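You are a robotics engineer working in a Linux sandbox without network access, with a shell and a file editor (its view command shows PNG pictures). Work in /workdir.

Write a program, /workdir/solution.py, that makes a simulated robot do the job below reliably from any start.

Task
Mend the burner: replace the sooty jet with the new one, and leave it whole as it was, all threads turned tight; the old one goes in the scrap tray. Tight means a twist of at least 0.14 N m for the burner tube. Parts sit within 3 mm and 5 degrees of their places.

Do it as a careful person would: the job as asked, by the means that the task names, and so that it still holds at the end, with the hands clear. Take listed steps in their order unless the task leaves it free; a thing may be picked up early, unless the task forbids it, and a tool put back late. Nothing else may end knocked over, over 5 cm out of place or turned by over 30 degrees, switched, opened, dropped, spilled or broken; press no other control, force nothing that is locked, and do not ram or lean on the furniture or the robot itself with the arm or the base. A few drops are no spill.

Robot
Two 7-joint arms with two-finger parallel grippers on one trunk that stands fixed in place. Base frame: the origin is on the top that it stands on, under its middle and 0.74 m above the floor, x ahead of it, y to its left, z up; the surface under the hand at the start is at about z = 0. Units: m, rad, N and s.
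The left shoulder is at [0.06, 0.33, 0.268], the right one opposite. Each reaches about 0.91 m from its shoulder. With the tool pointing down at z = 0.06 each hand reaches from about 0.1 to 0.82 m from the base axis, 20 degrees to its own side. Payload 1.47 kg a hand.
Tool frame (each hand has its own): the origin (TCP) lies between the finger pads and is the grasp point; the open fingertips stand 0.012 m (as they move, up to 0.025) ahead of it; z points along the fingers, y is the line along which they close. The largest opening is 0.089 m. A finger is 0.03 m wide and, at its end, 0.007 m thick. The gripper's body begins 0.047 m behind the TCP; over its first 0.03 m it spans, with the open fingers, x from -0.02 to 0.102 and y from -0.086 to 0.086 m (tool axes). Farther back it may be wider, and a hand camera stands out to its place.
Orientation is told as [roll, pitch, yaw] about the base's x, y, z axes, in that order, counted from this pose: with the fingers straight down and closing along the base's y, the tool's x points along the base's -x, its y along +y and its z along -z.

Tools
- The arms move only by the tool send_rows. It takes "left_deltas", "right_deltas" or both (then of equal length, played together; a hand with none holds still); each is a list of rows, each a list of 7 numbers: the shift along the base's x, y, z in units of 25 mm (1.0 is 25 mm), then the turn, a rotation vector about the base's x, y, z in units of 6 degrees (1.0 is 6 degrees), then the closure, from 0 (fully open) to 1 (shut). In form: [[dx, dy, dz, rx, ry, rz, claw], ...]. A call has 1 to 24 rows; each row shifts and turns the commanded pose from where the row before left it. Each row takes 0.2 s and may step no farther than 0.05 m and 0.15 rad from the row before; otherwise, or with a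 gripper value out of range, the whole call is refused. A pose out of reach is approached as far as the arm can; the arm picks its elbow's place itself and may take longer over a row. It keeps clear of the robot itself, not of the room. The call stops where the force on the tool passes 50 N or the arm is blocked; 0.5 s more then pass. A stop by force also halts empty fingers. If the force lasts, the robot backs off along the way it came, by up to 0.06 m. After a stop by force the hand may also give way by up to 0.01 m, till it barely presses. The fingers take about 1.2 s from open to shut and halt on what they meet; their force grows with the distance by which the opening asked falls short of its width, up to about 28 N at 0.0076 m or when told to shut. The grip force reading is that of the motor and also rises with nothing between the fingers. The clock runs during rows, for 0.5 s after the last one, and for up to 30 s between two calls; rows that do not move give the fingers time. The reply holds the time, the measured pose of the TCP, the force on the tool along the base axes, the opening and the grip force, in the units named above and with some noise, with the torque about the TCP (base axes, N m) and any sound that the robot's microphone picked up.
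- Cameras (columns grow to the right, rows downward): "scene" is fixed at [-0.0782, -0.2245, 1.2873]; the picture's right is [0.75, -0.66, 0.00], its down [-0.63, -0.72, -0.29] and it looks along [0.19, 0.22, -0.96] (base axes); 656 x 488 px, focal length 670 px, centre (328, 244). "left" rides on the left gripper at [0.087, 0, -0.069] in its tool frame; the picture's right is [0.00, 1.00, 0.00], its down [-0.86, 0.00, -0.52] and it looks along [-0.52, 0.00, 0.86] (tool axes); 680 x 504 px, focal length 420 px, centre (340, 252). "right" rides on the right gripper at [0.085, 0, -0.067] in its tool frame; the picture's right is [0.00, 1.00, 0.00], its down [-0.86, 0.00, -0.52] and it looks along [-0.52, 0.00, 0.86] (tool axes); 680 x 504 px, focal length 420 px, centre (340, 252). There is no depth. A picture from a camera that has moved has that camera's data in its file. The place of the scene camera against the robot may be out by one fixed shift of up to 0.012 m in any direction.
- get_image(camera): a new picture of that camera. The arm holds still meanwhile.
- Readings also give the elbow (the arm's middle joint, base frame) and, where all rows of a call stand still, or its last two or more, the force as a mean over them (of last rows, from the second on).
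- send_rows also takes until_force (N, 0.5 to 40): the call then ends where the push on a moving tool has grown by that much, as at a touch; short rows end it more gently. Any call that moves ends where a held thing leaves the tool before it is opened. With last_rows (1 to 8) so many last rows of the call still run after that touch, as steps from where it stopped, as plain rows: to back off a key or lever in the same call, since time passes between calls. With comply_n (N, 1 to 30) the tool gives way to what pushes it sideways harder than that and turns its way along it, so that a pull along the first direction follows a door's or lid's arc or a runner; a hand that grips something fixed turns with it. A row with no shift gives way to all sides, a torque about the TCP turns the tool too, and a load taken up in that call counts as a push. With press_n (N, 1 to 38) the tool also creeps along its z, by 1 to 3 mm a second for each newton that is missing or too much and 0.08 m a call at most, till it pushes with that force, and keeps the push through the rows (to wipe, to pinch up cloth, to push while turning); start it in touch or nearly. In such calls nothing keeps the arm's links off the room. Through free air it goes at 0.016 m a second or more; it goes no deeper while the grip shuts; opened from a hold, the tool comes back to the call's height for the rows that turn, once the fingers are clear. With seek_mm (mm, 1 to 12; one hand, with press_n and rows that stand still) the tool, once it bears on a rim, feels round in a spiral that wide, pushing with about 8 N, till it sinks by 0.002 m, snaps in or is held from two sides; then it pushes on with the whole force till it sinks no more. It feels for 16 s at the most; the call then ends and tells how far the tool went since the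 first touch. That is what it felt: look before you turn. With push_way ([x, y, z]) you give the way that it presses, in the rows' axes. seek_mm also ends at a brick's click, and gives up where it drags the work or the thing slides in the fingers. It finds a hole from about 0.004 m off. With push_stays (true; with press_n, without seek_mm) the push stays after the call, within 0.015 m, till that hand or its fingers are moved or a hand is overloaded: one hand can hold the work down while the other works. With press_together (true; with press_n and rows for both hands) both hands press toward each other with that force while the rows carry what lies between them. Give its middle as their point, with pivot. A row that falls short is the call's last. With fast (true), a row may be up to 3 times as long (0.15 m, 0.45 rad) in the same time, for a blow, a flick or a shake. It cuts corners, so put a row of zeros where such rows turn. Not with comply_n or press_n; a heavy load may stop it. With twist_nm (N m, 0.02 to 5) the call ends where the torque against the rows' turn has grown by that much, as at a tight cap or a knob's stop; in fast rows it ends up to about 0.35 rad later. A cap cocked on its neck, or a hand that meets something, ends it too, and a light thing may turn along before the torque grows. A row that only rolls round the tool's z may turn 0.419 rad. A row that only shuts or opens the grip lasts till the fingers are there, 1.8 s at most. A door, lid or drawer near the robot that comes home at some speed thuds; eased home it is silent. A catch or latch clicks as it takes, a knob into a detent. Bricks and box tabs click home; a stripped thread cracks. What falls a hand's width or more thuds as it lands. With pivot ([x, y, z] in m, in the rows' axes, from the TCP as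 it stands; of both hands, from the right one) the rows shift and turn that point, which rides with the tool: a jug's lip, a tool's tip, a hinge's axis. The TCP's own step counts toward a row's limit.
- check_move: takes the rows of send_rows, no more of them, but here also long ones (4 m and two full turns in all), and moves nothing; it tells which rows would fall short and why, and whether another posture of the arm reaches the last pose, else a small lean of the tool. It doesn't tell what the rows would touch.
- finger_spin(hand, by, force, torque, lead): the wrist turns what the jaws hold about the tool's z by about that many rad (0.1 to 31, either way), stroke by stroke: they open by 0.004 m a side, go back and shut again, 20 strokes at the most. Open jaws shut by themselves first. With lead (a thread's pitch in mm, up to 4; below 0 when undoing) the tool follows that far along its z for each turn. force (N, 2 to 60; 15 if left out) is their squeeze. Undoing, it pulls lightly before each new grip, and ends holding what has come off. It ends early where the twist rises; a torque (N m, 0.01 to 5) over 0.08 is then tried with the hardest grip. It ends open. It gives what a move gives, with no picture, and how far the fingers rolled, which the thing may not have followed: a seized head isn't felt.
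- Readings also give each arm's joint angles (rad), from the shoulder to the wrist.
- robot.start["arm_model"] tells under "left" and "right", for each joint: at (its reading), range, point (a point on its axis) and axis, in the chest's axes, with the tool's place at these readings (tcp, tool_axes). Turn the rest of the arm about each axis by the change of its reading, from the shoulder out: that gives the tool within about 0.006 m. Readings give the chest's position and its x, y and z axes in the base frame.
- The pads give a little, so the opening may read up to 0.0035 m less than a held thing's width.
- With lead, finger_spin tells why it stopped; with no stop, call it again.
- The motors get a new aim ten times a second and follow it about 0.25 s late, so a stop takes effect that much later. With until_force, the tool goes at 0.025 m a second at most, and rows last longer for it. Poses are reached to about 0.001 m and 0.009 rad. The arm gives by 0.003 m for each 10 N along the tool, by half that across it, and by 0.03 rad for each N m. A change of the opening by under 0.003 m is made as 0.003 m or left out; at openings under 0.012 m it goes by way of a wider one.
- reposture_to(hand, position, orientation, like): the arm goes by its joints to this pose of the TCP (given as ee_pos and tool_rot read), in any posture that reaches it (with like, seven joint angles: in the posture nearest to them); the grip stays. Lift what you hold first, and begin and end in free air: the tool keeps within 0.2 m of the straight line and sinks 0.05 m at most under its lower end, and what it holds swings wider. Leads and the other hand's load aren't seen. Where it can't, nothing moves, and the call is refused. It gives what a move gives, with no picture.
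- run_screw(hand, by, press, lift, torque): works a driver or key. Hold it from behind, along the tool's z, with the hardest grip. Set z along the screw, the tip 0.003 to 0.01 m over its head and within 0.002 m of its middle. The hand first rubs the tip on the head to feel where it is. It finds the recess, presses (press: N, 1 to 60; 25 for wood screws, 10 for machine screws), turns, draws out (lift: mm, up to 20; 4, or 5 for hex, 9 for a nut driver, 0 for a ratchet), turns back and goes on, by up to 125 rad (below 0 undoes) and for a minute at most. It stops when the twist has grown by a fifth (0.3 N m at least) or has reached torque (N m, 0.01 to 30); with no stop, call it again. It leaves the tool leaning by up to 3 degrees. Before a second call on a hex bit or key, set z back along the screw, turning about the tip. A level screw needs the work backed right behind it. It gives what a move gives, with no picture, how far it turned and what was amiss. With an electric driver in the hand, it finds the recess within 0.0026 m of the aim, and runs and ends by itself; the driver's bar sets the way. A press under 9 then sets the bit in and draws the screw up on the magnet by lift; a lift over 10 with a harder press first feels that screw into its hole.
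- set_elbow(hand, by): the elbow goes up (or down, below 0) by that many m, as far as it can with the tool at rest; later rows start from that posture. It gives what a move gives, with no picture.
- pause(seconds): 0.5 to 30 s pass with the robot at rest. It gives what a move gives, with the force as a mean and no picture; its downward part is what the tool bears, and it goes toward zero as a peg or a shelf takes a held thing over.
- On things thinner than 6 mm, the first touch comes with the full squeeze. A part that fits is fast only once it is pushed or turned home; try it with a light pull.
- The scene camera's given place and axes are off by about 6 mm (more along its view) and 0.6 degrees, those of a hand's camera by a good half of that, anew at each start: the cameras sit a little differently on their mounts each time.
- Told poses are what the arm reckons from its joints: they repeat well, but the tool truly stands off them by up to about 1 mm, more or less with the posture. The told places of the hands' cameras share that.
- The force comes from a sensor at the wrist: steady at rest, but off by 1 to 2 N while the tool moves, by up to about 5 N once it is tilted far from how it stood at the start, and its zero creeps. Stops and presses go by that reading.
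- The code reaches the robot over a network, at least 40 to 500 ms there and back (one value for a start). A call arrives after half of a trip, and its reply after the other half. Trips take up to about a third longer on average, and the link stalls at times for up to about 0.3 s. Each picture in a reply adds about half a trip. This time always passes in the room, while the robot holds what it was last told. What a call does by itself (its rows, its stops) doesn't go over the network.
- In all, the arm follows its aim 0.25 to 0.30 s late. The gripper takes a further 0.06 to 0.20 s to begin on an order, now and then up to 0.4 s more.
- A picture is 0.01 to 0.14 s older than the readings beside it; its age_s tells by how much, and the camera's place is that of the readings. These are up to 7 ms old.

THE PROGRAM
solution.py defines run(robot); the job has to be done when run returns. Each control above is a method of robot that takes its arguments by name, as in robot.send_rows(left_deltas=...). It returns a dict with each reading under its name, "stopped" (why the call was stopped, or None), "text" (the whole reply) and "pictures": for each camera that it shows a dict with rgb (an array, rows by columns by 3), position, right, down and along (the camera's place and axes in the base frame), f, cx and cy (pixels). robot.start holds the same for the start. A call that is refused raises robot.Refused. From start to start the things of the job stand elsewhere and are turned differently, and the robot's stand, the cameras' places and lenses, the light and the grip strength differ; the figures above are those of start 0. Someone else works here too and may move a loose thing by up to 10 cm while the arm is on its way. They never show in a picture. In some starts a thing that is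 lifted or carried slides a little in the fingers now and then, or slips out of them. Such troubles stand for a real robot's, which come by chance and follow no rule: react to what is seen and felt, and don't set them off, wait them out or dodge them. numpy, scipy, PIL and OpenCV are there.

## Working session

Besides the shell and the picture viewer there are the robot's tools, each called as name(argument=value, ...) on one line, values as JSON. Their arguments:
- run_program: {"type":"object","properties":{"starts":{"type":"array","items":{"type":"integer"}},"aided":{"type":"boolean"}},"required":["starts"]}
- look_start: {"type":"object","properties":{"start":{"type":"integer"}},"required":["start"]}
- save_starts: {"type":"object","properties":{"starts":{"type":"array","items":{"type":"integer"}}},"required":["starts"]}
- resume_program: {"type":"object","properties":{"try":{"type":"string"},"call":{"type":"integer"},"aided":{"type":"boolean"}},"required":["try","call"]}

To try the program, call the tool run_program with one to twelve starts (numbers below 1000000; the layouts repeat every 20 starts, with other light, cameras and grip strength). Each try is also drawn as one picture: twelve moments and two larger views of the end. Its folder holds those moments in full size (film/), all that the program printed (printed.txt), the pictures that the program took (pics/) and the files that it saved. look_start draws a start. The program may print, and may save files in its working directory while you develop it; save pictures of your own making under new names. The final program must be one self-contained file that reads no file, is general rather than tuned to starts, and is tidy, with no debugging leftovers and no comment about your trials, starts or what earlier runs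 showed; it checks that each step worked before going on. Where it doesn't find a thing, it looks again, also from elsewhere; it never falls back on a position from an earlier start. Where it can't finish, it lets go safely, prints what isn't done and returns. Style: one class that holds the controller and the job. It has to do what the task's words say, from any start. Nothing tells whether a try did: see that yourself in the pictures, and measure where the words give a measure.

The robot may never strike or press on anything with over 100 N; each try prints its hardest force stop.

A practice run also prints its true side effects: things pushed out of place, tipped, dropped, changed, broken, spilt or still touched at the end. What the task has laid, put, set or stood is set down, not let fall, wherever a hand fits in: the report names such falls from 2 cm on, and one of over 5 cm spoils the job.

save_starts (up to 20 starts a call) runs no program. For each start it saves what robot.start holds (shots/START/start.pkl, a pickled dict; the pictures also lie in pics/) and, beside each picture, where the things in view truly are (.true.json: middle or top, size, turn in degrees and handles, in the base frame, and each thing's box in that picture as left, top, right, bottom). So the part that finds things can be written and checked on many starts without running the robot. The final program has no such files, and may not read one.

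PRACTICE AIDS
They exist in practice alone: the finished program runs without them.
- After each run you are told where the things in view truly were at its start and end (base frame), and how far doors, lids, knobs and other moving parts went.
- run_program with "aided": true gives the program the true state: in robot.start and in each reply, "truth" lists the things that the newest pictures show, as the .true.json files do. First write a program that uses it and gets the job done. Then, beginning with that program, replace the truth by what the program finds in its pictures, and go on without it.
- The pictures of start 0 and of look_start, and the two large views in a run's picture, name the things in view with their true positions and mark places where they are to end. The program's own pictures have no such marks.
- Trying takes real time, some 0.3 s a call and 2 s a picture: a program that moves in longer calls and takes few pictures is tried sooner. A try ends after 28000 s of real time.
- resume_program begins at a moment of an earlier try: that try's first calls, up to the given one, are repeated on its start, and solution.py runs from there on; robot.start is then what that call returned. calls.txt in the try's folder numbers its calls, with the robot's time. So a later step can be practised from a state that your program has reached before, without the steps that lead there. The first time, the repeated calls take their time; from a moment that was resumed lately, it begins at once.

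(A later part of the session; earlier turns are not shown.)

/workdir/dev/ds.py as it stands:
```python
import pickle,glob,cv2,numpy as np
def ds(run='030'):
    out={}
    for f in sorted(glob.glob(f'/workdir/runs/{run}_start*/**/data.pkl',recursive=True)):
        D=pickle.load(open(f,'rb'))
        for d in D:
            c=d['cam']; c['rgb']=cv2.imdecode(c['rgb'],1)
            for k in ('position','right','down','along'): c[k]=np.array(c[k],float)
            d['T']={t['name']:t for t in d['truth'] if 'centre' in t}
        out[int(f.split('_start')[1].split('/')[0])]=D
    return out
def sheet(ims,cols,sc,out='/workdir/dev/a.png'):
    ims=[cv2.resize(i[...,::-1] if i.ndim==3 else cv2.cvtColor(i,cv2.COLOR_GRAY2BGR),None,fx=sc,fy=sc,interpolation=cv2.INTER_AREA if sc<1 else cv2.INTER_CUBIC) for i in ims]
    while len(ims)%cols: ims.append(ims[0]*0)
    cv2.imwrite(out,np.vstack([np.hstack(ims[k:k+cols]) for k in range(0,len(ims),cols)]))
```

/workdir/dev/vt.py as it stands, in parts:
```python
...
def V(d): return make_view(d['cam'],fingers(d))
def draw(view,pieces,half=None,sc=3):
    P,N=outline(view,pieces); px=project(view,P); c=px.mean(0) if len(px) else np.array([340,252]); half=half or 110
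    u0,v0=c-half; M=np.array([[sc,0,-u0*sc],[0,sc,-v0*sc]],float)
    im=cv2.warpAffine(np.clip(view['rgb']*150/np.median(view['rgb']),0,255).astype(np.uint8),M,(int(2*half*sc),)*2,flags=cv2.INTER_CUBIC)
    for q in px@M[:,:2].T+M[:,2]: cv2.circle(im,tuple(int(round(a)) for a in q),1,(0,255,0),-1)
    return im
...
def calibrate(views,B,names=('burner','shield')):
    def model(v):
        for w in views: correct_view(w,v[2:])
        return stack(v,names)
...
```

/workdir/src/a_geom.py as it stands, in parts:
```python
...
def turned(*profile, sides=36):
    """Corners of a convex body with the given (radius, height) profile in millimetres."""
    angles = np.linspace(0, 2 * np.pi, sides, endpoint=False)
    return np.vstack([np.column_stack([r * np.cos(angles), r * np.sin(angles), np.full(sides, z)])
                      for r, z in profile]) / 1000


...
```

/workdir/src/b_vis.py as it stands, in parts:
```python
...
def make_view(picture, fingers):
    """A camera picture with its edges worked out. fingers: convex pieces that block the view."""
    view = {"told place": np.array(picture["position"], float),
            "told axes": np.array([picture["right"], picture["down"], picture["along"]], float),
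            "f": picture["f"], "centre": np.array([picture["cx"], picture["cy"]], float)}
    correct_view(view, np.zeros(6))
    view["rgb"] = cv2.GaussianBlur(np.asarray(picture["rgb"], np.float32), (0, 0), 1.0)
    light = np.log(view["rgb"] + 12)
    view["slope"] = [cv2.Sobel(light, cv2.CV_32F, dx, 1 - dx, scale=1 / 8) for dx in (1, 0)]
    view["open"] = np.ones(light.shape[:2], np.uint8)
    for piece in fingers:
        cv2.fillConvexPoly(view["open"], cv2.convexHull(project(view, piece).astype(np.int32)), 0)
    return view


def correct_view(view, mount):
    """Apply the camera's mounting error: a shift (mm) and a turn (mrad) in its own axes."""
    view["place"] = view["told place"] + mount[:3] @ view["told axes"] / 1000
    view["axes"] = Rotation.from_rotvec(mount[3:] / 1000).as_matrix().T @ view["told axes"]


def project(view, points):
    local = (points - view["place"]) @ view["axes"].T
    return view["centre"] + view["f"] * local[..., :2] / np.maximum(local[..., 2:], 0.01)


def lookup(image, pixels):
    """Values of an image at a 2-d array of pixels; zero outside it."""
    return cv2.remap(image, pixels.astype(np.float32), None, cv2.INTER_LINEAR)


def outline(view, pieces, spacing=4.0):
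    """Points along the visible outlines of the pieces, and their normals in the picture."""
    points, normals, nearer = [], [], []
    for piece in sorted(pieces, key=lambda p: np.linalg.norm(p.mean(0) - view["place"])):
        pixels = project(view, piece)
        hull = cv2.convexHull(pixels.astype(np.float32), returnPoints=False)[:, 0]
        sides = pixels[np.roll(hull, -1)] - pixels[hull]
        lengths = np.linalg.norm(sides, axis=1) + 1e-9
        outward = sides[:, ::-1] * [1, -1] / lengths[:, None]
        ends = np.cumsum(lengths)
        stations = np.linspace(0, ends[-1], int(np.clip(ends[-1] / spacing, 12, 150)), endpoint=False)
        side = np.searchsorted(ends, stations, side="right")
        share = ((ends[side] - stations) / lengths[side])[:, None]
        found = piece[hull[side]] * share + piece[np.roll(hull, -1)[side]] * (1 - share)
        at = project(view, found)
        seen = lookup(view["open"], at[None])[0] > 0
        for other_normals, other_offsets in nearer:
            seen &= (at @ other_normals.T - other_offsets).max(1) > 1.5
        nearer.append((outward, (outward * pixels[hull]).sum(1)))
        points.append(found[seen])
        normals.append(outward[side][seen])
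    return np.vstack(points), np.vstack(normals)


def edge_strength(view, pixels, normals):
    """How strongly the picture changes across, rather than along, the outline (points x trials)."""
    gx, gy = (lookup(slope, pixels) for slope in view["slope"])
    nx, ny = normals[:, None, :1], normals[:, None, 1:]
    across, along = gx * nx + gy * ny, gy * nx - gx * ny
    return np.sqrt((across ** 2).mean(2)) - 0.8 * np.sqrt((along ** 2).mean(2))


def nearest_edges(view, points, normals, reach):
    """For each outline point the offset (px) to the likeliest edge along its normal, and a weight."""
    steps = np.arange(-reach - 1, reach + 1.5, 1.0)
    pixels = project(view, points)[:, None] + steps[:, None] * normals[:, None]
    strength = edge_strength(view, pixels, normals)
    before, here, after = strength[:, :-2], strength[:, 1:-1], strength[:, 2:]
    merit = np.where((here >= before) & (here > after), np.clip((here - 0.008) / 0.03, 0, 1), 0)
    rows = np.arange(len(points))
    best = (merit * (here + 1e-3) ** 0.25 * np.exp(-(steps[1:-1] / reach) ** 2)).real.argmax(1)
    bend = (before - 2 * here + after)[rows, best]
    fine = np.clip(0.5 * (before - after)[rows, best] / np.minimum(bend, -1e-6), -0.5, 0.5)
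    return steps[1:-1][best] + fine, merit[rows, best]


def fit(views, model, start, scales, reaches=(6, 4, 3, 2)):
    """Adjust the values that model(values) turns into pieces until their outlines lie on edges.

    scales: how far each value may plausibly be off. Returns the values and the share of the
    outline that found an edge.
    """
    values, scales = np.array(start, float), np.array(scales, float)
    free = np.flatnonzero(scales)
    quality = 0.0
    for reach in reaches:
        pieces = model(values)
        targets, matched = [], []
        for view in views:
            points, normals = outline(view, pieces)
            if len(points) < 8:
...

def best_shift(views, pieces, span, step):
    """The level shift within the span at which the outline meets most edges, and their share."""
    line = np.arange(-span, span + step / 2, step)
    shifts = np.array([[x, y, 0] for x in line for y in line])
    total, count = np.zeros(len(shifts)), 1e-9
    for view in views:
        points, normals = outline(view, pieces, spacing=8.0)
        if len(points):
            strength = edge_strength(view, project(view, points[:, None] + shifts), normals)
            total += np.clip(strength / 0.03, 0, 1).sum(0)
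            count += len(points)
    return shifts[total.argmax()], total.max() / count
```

View /workdir/dev/a.png

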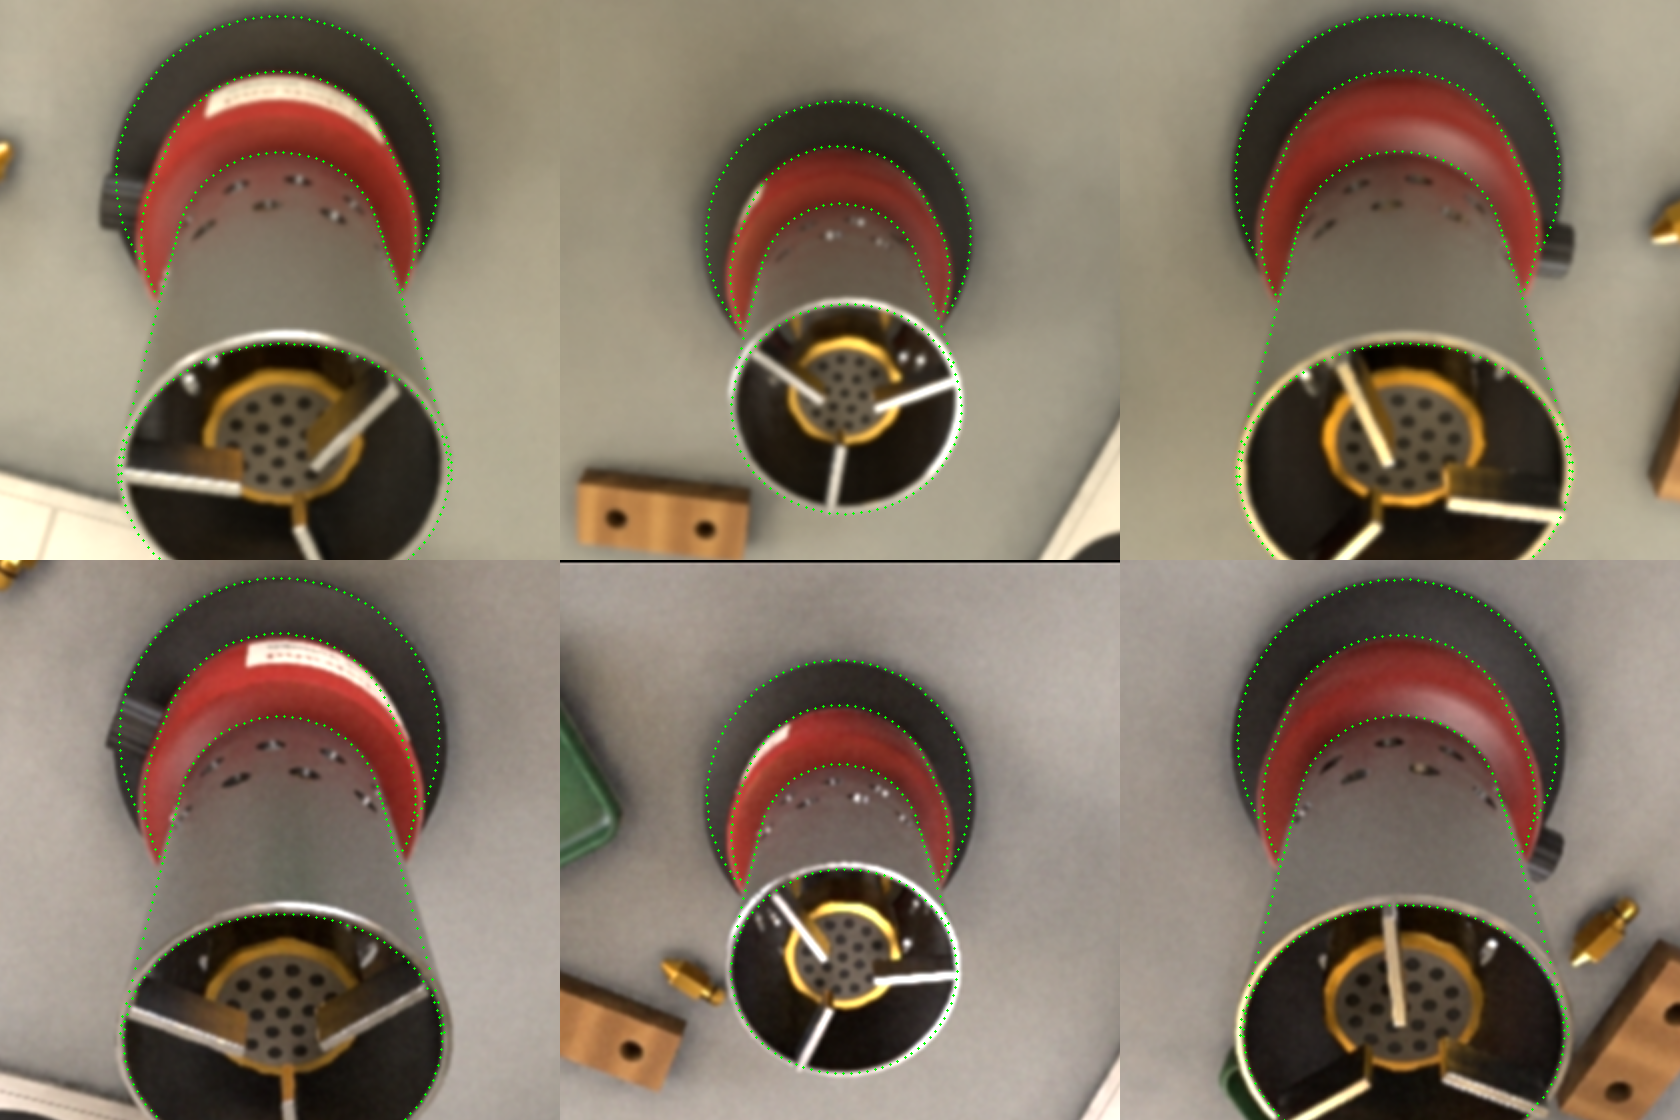

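```bash
cd /workdir; python - <<'EOF'
import re
s=open('src/b_vis.py').read()
s=s.replace('''    light = np.log(view["rgb"] + 12)
    view["slope"] = [cv2.Sobel(light, cv2.CV_32F, dx, 1 - dx, scale=1 / 8) for dx in (1, 0)]
    view["open"] = np.ones(light.shape[:2], np.uint8)
''','''    light = cv2.blur(view["rgb"].mean(2), (41, 41))[..., None] + 15
    view["slope"] = [cv2.Sobel(view["rgb"], cv2.CV_32F, dx, 1 - dx, scale=1 / 8) / light for dx in (1, 0)]
    view["open"] = np.ones(light.shape[:2], np.uint8)
''')
a=s.index('def outline'); b=s.index('def edge_strength')
s=s[:a]+'''def outline(view, pieces, spacing=4.0):
    """Stations along the visible outlines of the pieces, and their normals in the picture.

    A station is given by two of the pieces' corners and the share of the first; see station_points.
    """
    firsts = np.cumsum([0] + [len(piece) for piece in pieces])
    stations, normals, nearer = [], [], []
    for index in np.argsort([np.linalg.norm(piece.mean(0) - view["place"]) for piece in pieces]):
        pixels = project(view, pieces[index])
        hull = cv2.convexHull(pixels.astype(np.float32), returnPoints=False)[:, 0]
        following = np.roll(hull, -1)
        sides = pixels[following] - pixels[hull]
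        lengths = np.linalg.norm(sides, axis=1) + 1e-9
        outward = sides[:, ::-1] * [1, -1] / lengths[:, None]
        ends = np.cumsum(lengths)
        run = np.linspace(0, ends[-1], int(np.clip(ends[-1] / spacing, 16, 150)), endpoint=False)
        side = np.searchsorted(ends, run, side="right")
        share = (ends[side] - run) / lengths[side]
        at = pixels[following[side]] - share[:, None] * sides[side]
        seen = lookup(view["open"], at[None])[0] > 0
        for other_normals, other_offsets in nearer:
            seen &= (at @ other_normals.T - other_offsets).max(1) > 1.0
        nearer.append((outward, (outward * pixels[hull]).sum(1)))
        stations.append(np.column_stack([hull[side] + firsts[index], following[side] + firsts[index], share])[seen])
        normals.append(outward[side][seen])
    return np.vstack(stations), np.vstack(normals)


def station_points(stations, pieces):
    corners, share = np.vstack(pieces), stations[:, 2:]
    return corners[stations[:, 0].astype(int)] * share + corners[stations[:, 1].astype(int)] * (1 - share)


'''+s[b:]
s=s.replace('(merit * (here + 1e-3) ** 0.25 * np.exp(-(steps[1:-1] / reach) ** 2)).real.argmax(1)','(merit * np.abs(here) ** 0.25 * np.exp(-(steps[1:-1] / reach) ** 2)).argmax(1)')
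a=s.index('    values, scales = np.array(start'); b=s.index('def best_shift')
s=s[:a]+'''    start, scales = np.array(start, float), np.array(scales, float)
    spread = np.diag(scales)[scales > 0]
    steps, quality = np.zeros(len(spread)), 0.0
    for reach in reaches:
        pieces = model(start + steps @ spread)
        targets, matched = [], []
        for view in views:
            stations, normals = outline(view, pieces)
            if len(stations) >= 8:
                points = station_points(stations, pieces)
                offsets, weights = nearest_edges(view, points, normals, reach)
                goals = (project(view, points) * normals).sum(1) + offsets
                targets.append((view, stations, normals, goals, weights))
                matched.append(weights * np.exp(-(offsets / 1.5) ** 2))
        if not targets:
            return start, 0.0
        quality = np.concatenate(matched).mean()

        def misfit(trial):
            moved = model(start + trial @ spread)
            gaps = np.concatenate([weights * ((project(view, station_points(stations, moved)) * normals).sum(1) - goals)
                                   for view, stations, normals, goals, weights in targets])
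            return np.concatenate([gaps / np.sqrt(np.hypot(1, 3 * gaps / reach)), trial])

        steps = least_squares(misfit, steps, max_nfev=5).x
    return start + steps @ spread, quality


'''+s[b:]
s=s.replace('''        points, normals = outline(view, pieces, spacing=8.0)
        if len(points):
''','''        stations, normals = outline(view, pieces, spacing=8.0)
        if len(stations):
            points = station_points(stations, pieces)
''')
open('src/b_vis.py','w').write(s)
s=open('dev/vt.py').read()
s=s.replace("P,N=outline(view,pieces); px","P,N=outline(view,pieces); P=station_points(P,pieces); px")
open('dev/vt.py','w').write(s)
EOF
cat > /tmp/t.py <<'EOF'
exec(open('/workdir/dev/vt.py').read())
import time
D=ds()
names='fr fz fr2 br bz0 bz1 br2 ri ro zt capr capz rr rz1 sr hr hz0 hz1'.split()
G0=np.array([52,6,50,38,8,52,33,26,27.5,160,24.5,64,16,78,11,14.5,130,144.]); S0=np.array([2,3,3,1,3,3,3,1,.3,.3,2,1,1,3,2,1,3,.3])
def shapes(g):
    g=dict(zip(names,g))
    base=[turned((g['fr'],0),(g['fr'],g['fz'])),turned((g['br'],g['bz0']),(g['br'],g['bz1']),(g['br2'],58))]
    sh=lambda z:[turned((g['ro'],58+z),(g['ro'],g['zt']+z)),turned((g['ro'],g['zt']+z)),turned((g['ri'],g['zt']+z+.2))]
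    tube=[turned((g['capr'],58),(g['capr'],g['capz'])),turned((g['rr'],64),(g['rr'],g['rz1'])),turned((g['sr'],g['rz1']),(g['sr'],g['hz0'])),turned((g['hr'],g['hz0']),(g['hr'],g['hz1']))]
    return base+sh(0),base+tube,sh(-58)
VS={s:[V(d) for d in dd] for s,dd in D.items()}
X={}
for s,dd in D.items():
    B=np.array(dd[5]['T']['bench burner']['centre']); v,q=calibrate(VS[s][5:9],B); X[s]=np.r_[v[:2],v[2:5],0,0,0,dd[11]['T']['wind shield']['centre'][:2],v[:2]]
g=G0.copy()
for it,reach in enumerate((6,5,4,3,3,2,2)):
    T=[]
    def pieces(s,i,g,x):
        a,b,c=shapes(g); P,o=(a,x[:2]) if i<9 else (c,x[8:10]) if i==11 else (b,x[10:12])
        return [p+[o[0],o[1],0] for p in P]
    Q=[]
    for s in D:
        for i in (5,6,7,8,11,12,13):
            w=VS[s][i]; correct_view(w,X[s][2:8]); P=pieces(s,i,g,X[s]); st,n=outline(w,P); p=station_points(st,P); o,wt=nearest_edges(w,p,n,reach)
            T.append((s,i,st,n,(project(w,p)*n).sum(1)+o,wt/np.hypot(1,3*o/reach))); Q.append((wt*np.exp(-(o/1.5)**2)).mean())
    keys=list(D); sc=np.r_[.001,.001,3,3,3,5,5,5,.001,.001,.001,.001]
    def res(g,s,x):
        r=[]
        for t in T:
            if t[0]==s:
                w=VS[s][t[1]]; correct_view(w,x[2:8]); r.append(t[5]*((project(w,station_points(t[2],pieces(s,t[1],g,x)))*t[3]).sum(1)-t[4]))
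        return np.concatenate(r)
    n=len(g); H=np.zeros((n+12*8,)*2); b=np.zeros(len(H))
    for k,s in enumerate(keys):
        r0=res(g,s,X[s]); J=np.zeros((len(r0),len(H)))
        for j in range(n): e=np.zeros(n); e[j]=S0[j]*.01; J[:,j]=(res(g+e,s,X[s])-r0)/.01
        for j in range(12): e=np.zeros(12); e[j]=sc[j]*.01; J[:,n+12*k+j]=(res(g,s,X[s]+e)-r0)/.01
        H+=J.T@J; b+=J.T@r0
        B=np.array(D[s][5]['T']['bench burner']['centre'][:2]); x0=np.r_[B,np.zeros(6),D[s][11]['T']['wind shield']['centre'][:2],B]
        sl=slice(n+12*k,n+12*k+12); H[sl,sl]+=np.eye(12)*9; b[sl]+=9*(X[s]-x0)/sc
    H[:n,:n]+=np.eye(n)*30; b[:n]+=30*(g-G0)/S0
    d=-np.linalg.solve(H,b); g+=d[:n]*S0
    for k,s in enumerate(keys): X[s]+=d[n+12*k:n+12*k+12]*sc
    print(it,np.array(Q).reshape(8,7).mean(0))
print({k:round(float(v),1) for k,v in zip(names,g)})
for s in D:
    B=np.array(D[s][5]['T']['bench burner']['centre'][:2]); print(s,(X[s][:2]-B)*1e3,X[s][2:8],(X[s][8:10]-D[s][11]['T']['wind shield']['centre'][:2])*1e3,(X[s][10:]-X[s][:2])*1e3)
ims=[]
for s,i in [(101,5),(101,12),(101,13),(106,7),(106,11),(106,13)]:
    correct_view(VS[s][i],X[s][2:8]); ims.append(draw(VS[s][i],pieces(s,i,g,X[s]),140,2))
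sheet(ims,3,1)
pickle.dump(X,open('/workdir/dev/X030.pkl','wb'))
EOF
python /tmp/t.py
```

```text
0 [0.31 0.35 0.34 0.32 0.29 0.39 0.33]
1 [0.47 0.55 0.51 0.49 0.39 0.59 0.54]
2 [0.56 0.67 0.61 0.59 0.46 0.71 0.67]
3 [0.62 0.7  0.65 0.66 0.49 0.74 0.71]
4 [0.64 0.73 0.67 0.69 0.5  0.76 0.73]
5 [0.66 0.76 0.7  0.72 0.52 0.78 0.74]
6 [0.66 0.77 0.7  0.72 0.53 0.79 0.73]
{'fr': 52.7, 'fz': 10.3, 'fr2': 50.0, 'br': 38.9, 'bz0': 16.9, 'bz1': 53.5, 'br2': 33.0, 'ri': 26.7, 'ro': 27.2, 'zt': 159.4, 'capr': 24.2, 'capz': 65.0, 'rr': 15.9, 'rz1': 84.4, 'sr': 12.3, 'hr': 14.7, 'hz0': 130.2, 'hz1': 144.2}
101 [-0.71 -0.52] [-3.48  1.16 -1.87  0.84 -2.5  -0.44] [ 0.02 -0.93] [0.6  0.29]
102 [ 0.31 -0.24] [ 2.89  1.46 -2.42 -2.94  2.76  0.97] [ 0.16 -0.03] [ 0.31 -0.01]
104 [ 0.67 -0.  ] [  2.11   0.8   -0.69 -10.18   5.63   2.95] [-0.21 -0.32] [0.09 0.  ]
106 [-0.18  1.43] [-2.63  2.43  0.48 -7.9  -3.6  -1.39] [-0.13  0.69] [ 0.25 -0.37]
109 [-0.    0.53] [-1.84  0.3   0.33 -5.63 -0.94 -0.04] [0.34 0.13] [ 0. -0.]
110 [ 0.33 -0.55] [ 3.24 -0.28 -6.55 -5.55  3.47  1.06] [-0.2  -0.75] [-0.14  0.16]
113 [-0.61 -0.72] [ -1.41   2.2  -11.45   1.99   1.76   1.55] [-0.3  -0.35] [ 0.08 -0.45]
118 [0.06 0.27] [ 0.99  0.18 -4.39 -7.73  5.83  3.14] [-0.16 -0.09] [ 0.29 -0.16]
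```

View /workdir/dev/a.png

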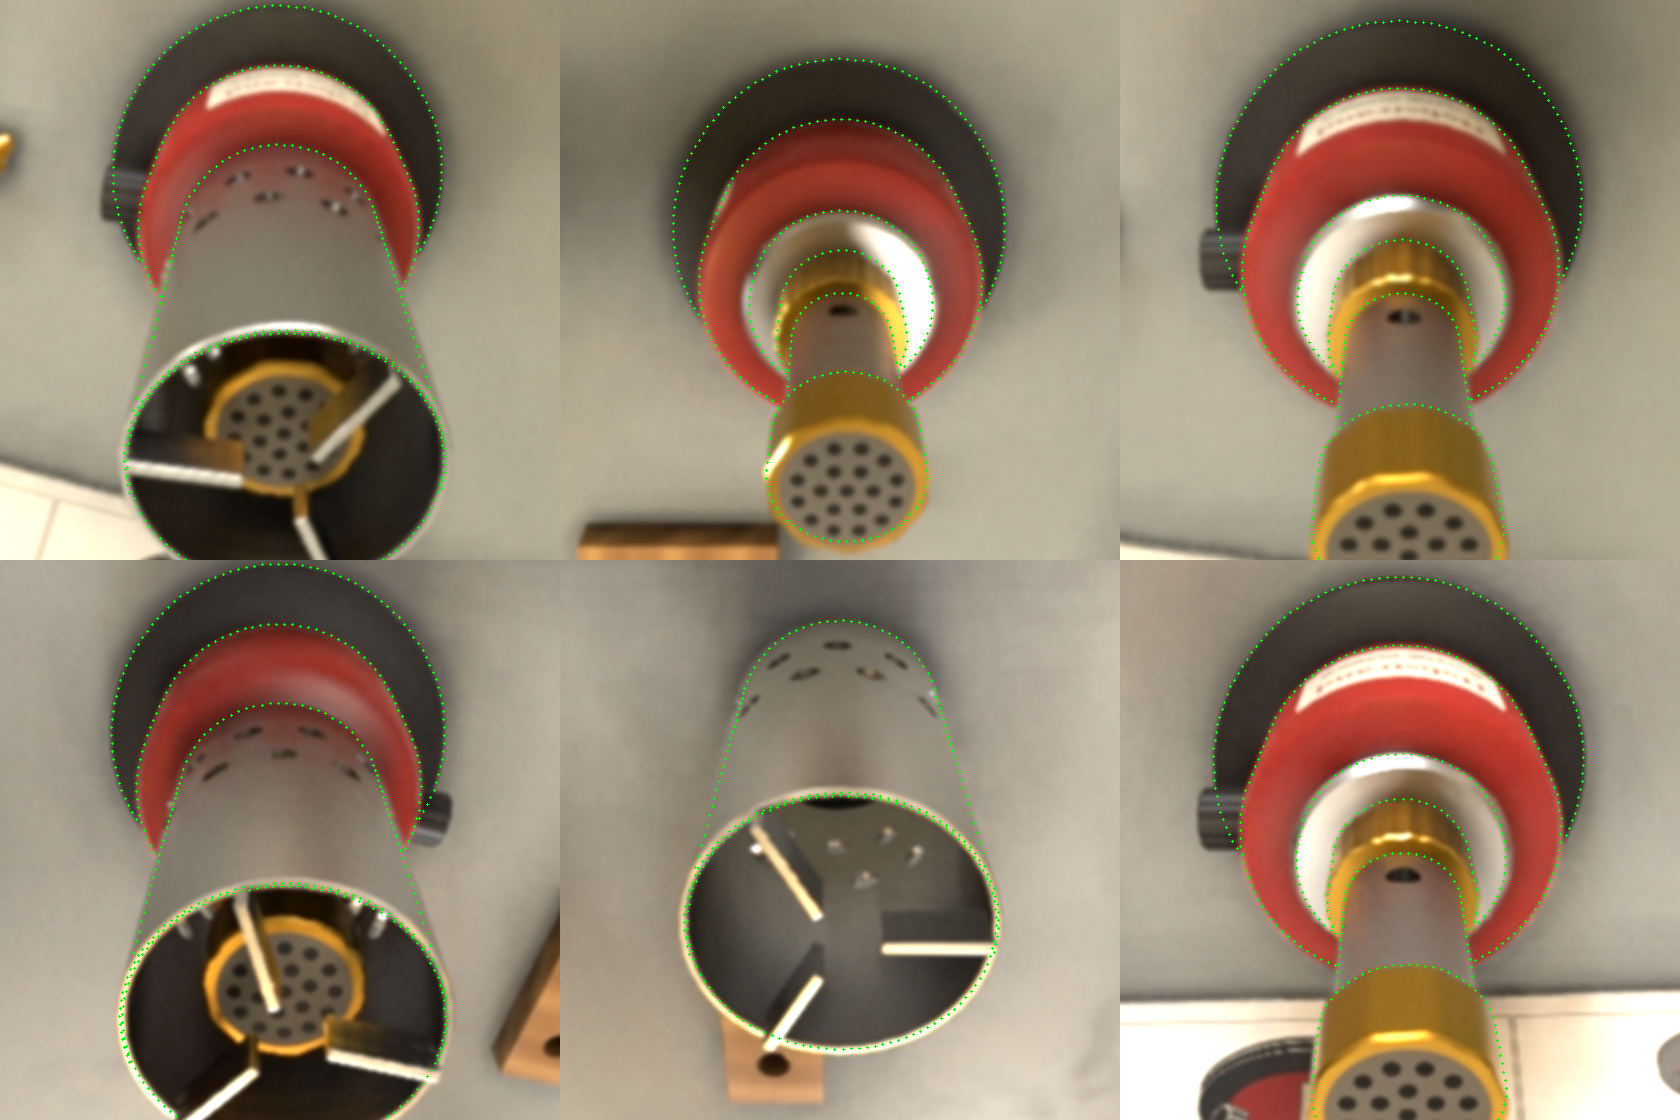

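```bash
cd /workdir; ls; ls dev src runs; cat src/a_geom.py; cat src/b_vis.py
```

```text
dev
pics
runs
shots
solution.py
src
start0
dev:
X030.pkl
a.png
d1.py
ds.py
e1.py
e10.py
e11.py
e12.py
e13.py
e14.py
e15.py
e2.py
e3.py
e4.py
e5.py
e6.py
e7.py
e8.py
e9.py
kin.py
leaf.png
lib.py
mk.sh
ov.py
s2.py
sheet.py
sheet0.png
sheet1.png
sheet2.png
sheet3.png
sheet4.png
summ.py
vis.py
vt.py

runs:
002_start1
003_start0
004_start0
005_start0
006_start0
007_start0
008_start0
009_start0
010_start0
011_start0
012_start0
013_start0
014_start0
015_start0
016_start0
017_start0
018_start0
019_start0
020_start0
020_start16
020_start20
020_start36
020_start40
020_start56
021_start16
022_start16
023_start16
024_start16
025_start16
026_start16
027_start16
028_start16
029_start16
030_start101
030_start102
030_start104
030_start106
030_start109
030_start110
030_start113
030_start118

src:
a_geom.py
b_vis.py
"""Mend the bench burner: take off wind shield and tube, swap the jet, and put it together again.

Lengths are in metres and angles in degrees. The pose of a part is [x, y, z, heading, pitch]: its
middle, and the direction from its foot to its top (pitch 90 stands, 0 lies, -90 is upside down).
The pose of a hand is [x, y, z, yaw, tilt]: with a positive tilt it leans toward its yaw and
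carries its camera on top.
"""
import itertools

import cv2
import numpy as np
from scipy import ndimage
from scipy.optimize import least_squares
from scipy.spatial.transform import Rotation

UP = np.array([0.0, 0.0, 1.0])
POINTING_DOWN = np.diag([-1.0, 1.0, -1.0])
FULL_OPENING = 0.0888


# ---------------------------------------------------------------------------------------------
# Geometry

def wrap(angle, period=360.0):
    return (angle + period / 2) % period - period / 2


def toward(angle):
    return np.array([np.cos(np.radians(angle)), np.sin(np.radians(angle)), 0.0])


def bearing(vector):
    return np.degrees(np.arctan2(vector[1], vector[0]))


def apart(a, b):
    """Distance between two places as seen from above."""
    return np.hypot(a[0] - b[0], a[1] - b[1])


def hand_axes(pose):
    return Rotation.from_euler("yz", [pose[4], pose[3]], degrees=True).as_matrix() @ POINTING_DOWN


def part_axes(pose):
    side = toward(pose[3] + 90)
    axis = toward(pose[3]) * np.cos(np.radians(pose[4])) + UP * np.sin(np.radians(pose[4]))
    return np.column_stack([side, np.cross(axis, side), axis])


def turned(*profile, sides=36):
    """Corners of a convex body with the given (radius, height) profile in millimetres."""
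    angles = np.linspace(0, 2 * np.pi, sides, endpoint=False)
    return np.vstack([np.column_stack([r * np.cos(angles), r * np.sin(angles), np.full(sides, z)])
                      for r, z in profile]) / 1000


def rounded_square(half, corner, *heights):
    centres = itertools.product((corner - half, half - corner), (corner - half, half - corner), heights)
    return np.vstack([turned((corner, 0), sides=16) + np.array(centre) / 1000 for centre in centres])


JET = [turned((2.6, -15), (3.6, -13.5), (3.6, -5)), turned((6.9, -5), (6.9, 6.5), sides=6),
       turned((5.5, 6.5), (2, 15))]

# Every part as convex pieces about its middle.
SHAPES = {
    "burner": [turned((52, -38), (52, -33), (50, -30)), turned((37.8, -30), (37.8, 14), (32, 20)),
               turned((24.5, 20), (24.5, 26)), turned((10, 26), (10, 38))],
    "shield": [turned((27.5, -51), (27.5, 51)), turned((27, 51)), turned((27, -51))],
    "tube": [turned((16, -40), (16, -26)), turned((11, -26), (11, 26)), turned((14.5, 26), (14.5, 40))],
    "old jet": JET,
    "new jet": JET,
    "tray": [rounded_square(42.5, 7, -9, 9)],
}


def placed(name, pose):
    axes = part_axes(pose)
    return [piece @ axes.T + pose[:3] for piece in SHAPES[name]]


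# ---------------------------------------------------------------------------------------------
# Pictures

def make_view(picture, fingers):
    """A camera picture with its edges worked out. fingers: convex pieces that block the view."""
    view = {"told place": np.array(picture["position"], float),
            "told axes": np.array([picture["right"], picture["down"], picture["along"]], float),
            "f": picture["f"], "centre": np.array([picture["cx"], picture["cy"]], float)}
    correct_view(view, np.zeros(6))
    view["rgb"] = cv2.GaussianBlur(np.asarray(picture["rgb"], np.float32), (0, 0), 1.0)
    light = cv2.blur(view["rgb"].mean(2), (41, 41))[..., None] + 15
    view["slope"] = [cv2.Sobel(view["rgb"], cv2.CV_32F, dx, 1 - dx, scale=1 / 8) / light for dx in (1, 0)]
    view["open"] = np.ones(light.shape[:2], np.uint8)
    for piece in fingers:
        cv2.fillConvexPoly(view["open"], cv2.convexHull(project(view, piece).astype(np.int32)), 0)
    return view


def correct_view(view, mount):
    """Apply the camera's mounting error: a shift (mm) and a turn (mrad) in its own axes."""
    view["place"] = view["told place"] + mount[:3] @ view["told axes"] / 1000
    view["axes"] = Rotation.from_rotvec(mount[3:] / 1000).as_matrix().T @ view["told axes"]


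def project(view, points):
    local = (points - view["place"]) @ view["axes"].T
    return view["centre"] + view["f"] * local[..., :2] / np.maximum(local[..., 2:], 0.01)


def lookup(image, pixels):
    """Values of an image at a 2-d array of pixels; zero outside it."""
    return cv2.remap(image, pixels.astype(np.float32), None, cv2.INTER_LINEAR)


def outline(view, pieces, spacing=4.0):
    """Stations along the visible outlines of the pieces, and their normals in the picture.

    A station is given by two of the pieces' corners and the share of the first; see station_points.
    """
    firsts = np.cumsum([0] + [len(piece) for piece in pieces])
    stations, normals, nearer = [], [], []
    for index in np.argsort([np.linalg.norm(piece.mean(0) - view["place"]) for piece in pieces]):
        pixels = project(view, pieces[index])
        hull = cv2.convexHull(pixels.astype(np.float32), returnPoints=False)[:, 0]
        following = np.roll(hull, -1)
        sides = pixels[following] - pixels[hull]
        lengths = np.linalg.norm(sides, axis=1) + 1e-9
        outward = sides[:, ::-1] * [1, -1] / lengths[:, None]
        ends = np.cumsum(lengths)
        run = np.linspace(0, ends[-1], int(np.clip(ends[-1] / spacing, 16, 150)), endpoint=False)
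        side = np.searchsorted(ends, run, side="right")
        share = (ends[side] - run) / lengths[side]
        at = pixels[following[side]] - share[:, None] * sides[side]
        seen = lookup(view["open"], at[None])[0] > 0
        for other_normals, other_offsets in nearer:
            seen &= (at @ other_normals.T - other_offsets).max(1) > 1.0
        nearer.append((outward, (outward * pixels[hull]).sum(1)))
        stations.append(np.column_stack([hull[side] + firsts[index], following[side] + firsts[index], share])[seen])
        normals.append(outward[side][seen])
    return np.vstack(stations), np.vstack(normals)


def station_points(stations, pieces):
    corners, share = np.vstack(pieces), stations[:, 2:]
    return corners[stations[:, 0].astype(int)] * share + corners[stations[:, 1].astype(int)] * (1 - share)


def edge_strength(view, pixels, normals):
    """How strongly the picture changes across, rather than along, the outline (points x trials)."""
    gx, gy = (lookup(slope, pixels) for slope in view["slope"])
    nx, ny = normals[:, None, :1], normals[:, None, 1:]
    across, along = gx * nx + gy * ny, gy * nx - gx * ny
    return np.sqrt((across ** 2).mean(2)) - 0.8 * np.sqrt((along ** 2).mean(2))


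def nearest_edges(view, points, normals, reach):
    """For each outline point the offset (px) to the likeliest edge along its normal, and a weight."""
    steps = np.arange(-reach - 1, reach + 1.5, 1.0)
    pixels = project(view, points)[:, None] + steps[:, None] * normals[:, None]
    strength = edge_strength(view, pixels, normals)
    before, here, after = strength[:, :-2], strength[:, 1:-1], strength[:, 2:]
    merit = np.where((here >= before) & (here > after), np.clip((here - 0.008) / 0.03, 0, 1), 0)
    rows = np.arange(len(points))
    best = (merit * np.abs(here) ** 0.25 * np.exp(-(steps[1:-1] / reach) ** 2)).argmax(1)
    bend = (before - 2 * here + after)[rows, best]
    fine = np.clip(0.5 * (before - after)[rows, best] / np.minimum(bend, -1e-6), -0.5, 0.5)
    return steps[1:-1][best] + fine, merit[rows, best]


def fit(views, model, start, scales, reaches=(6, 4, 3, 2)):
    """Adjust the values that model(values) turns into pieces until their outlines lie on edges.

    scales: how far each value may plausibly be off. Returns the values and the share of the
    outline that found an edge.
    """
    start, scales = np.array(start, float), np.array(scales, float)
    spread = np.diag(scales)[scales > 0]
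    steps, quality = np.zeros(len(spread)), 0.0
    for reach in reaches:
        pieces = model(start + steps @ spread)
        targets, matched = [], []
        for view in views:
            stations, normals = outline(view, pieces)
            if len(stations) >= 8:
                points = station_points(stations, pieces)
                offsets, weights = nearest_edges(view, points, normals, reach)
                goals = (project(view, points) * normals).sum(1) + offsets
                targets.append((view, stations, normals, goals, weights))
                matched.append(weights * np.exp(-(offsets / 1.5) ** 2))
        if not targets:
            return start, 0.0
        quality = np.concatenate(matched).mean()

        def misfit(trial):
            moved = model(start + trial @ spread)
            gaps = np.concatenate([weights * ((project(view, station_points(stations, moved)) * normals).sum(1) - goals)
                                   for view, stations, normals, goals, weights in targets])
            return np.concatenate([gaps / np.sqrt(np.hypot(1, 3 * gaps / reach)), trial])

        steps = least_squares(misfit, steps, max_nfev=5).x
    return start + steps @ spread, quality


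def best_shift(views, pieces, span, step):
    """The level shift within the span at which the outline meets most edges, and their share."""
    line = np.arange(-span, span + step / 2, step)
    shifts = np.array([[x, y, 0] for x in line for y in line])
    total, count = np.zeros(len(shifts)), 1e-9
    for view in views:
        stations, normals = outline(view, pieces, spacing=8.0)
        if len(stations):
            points = station_points(stations, pieces)
            strength = edge_strength(view, project(view, points[:, None] + shifts), normals)
            total += np.clip(strength / 0.03, 0, 1).sum(0)
            count += len(points)
    return shifts[total.argmax()], total.max() / count
```

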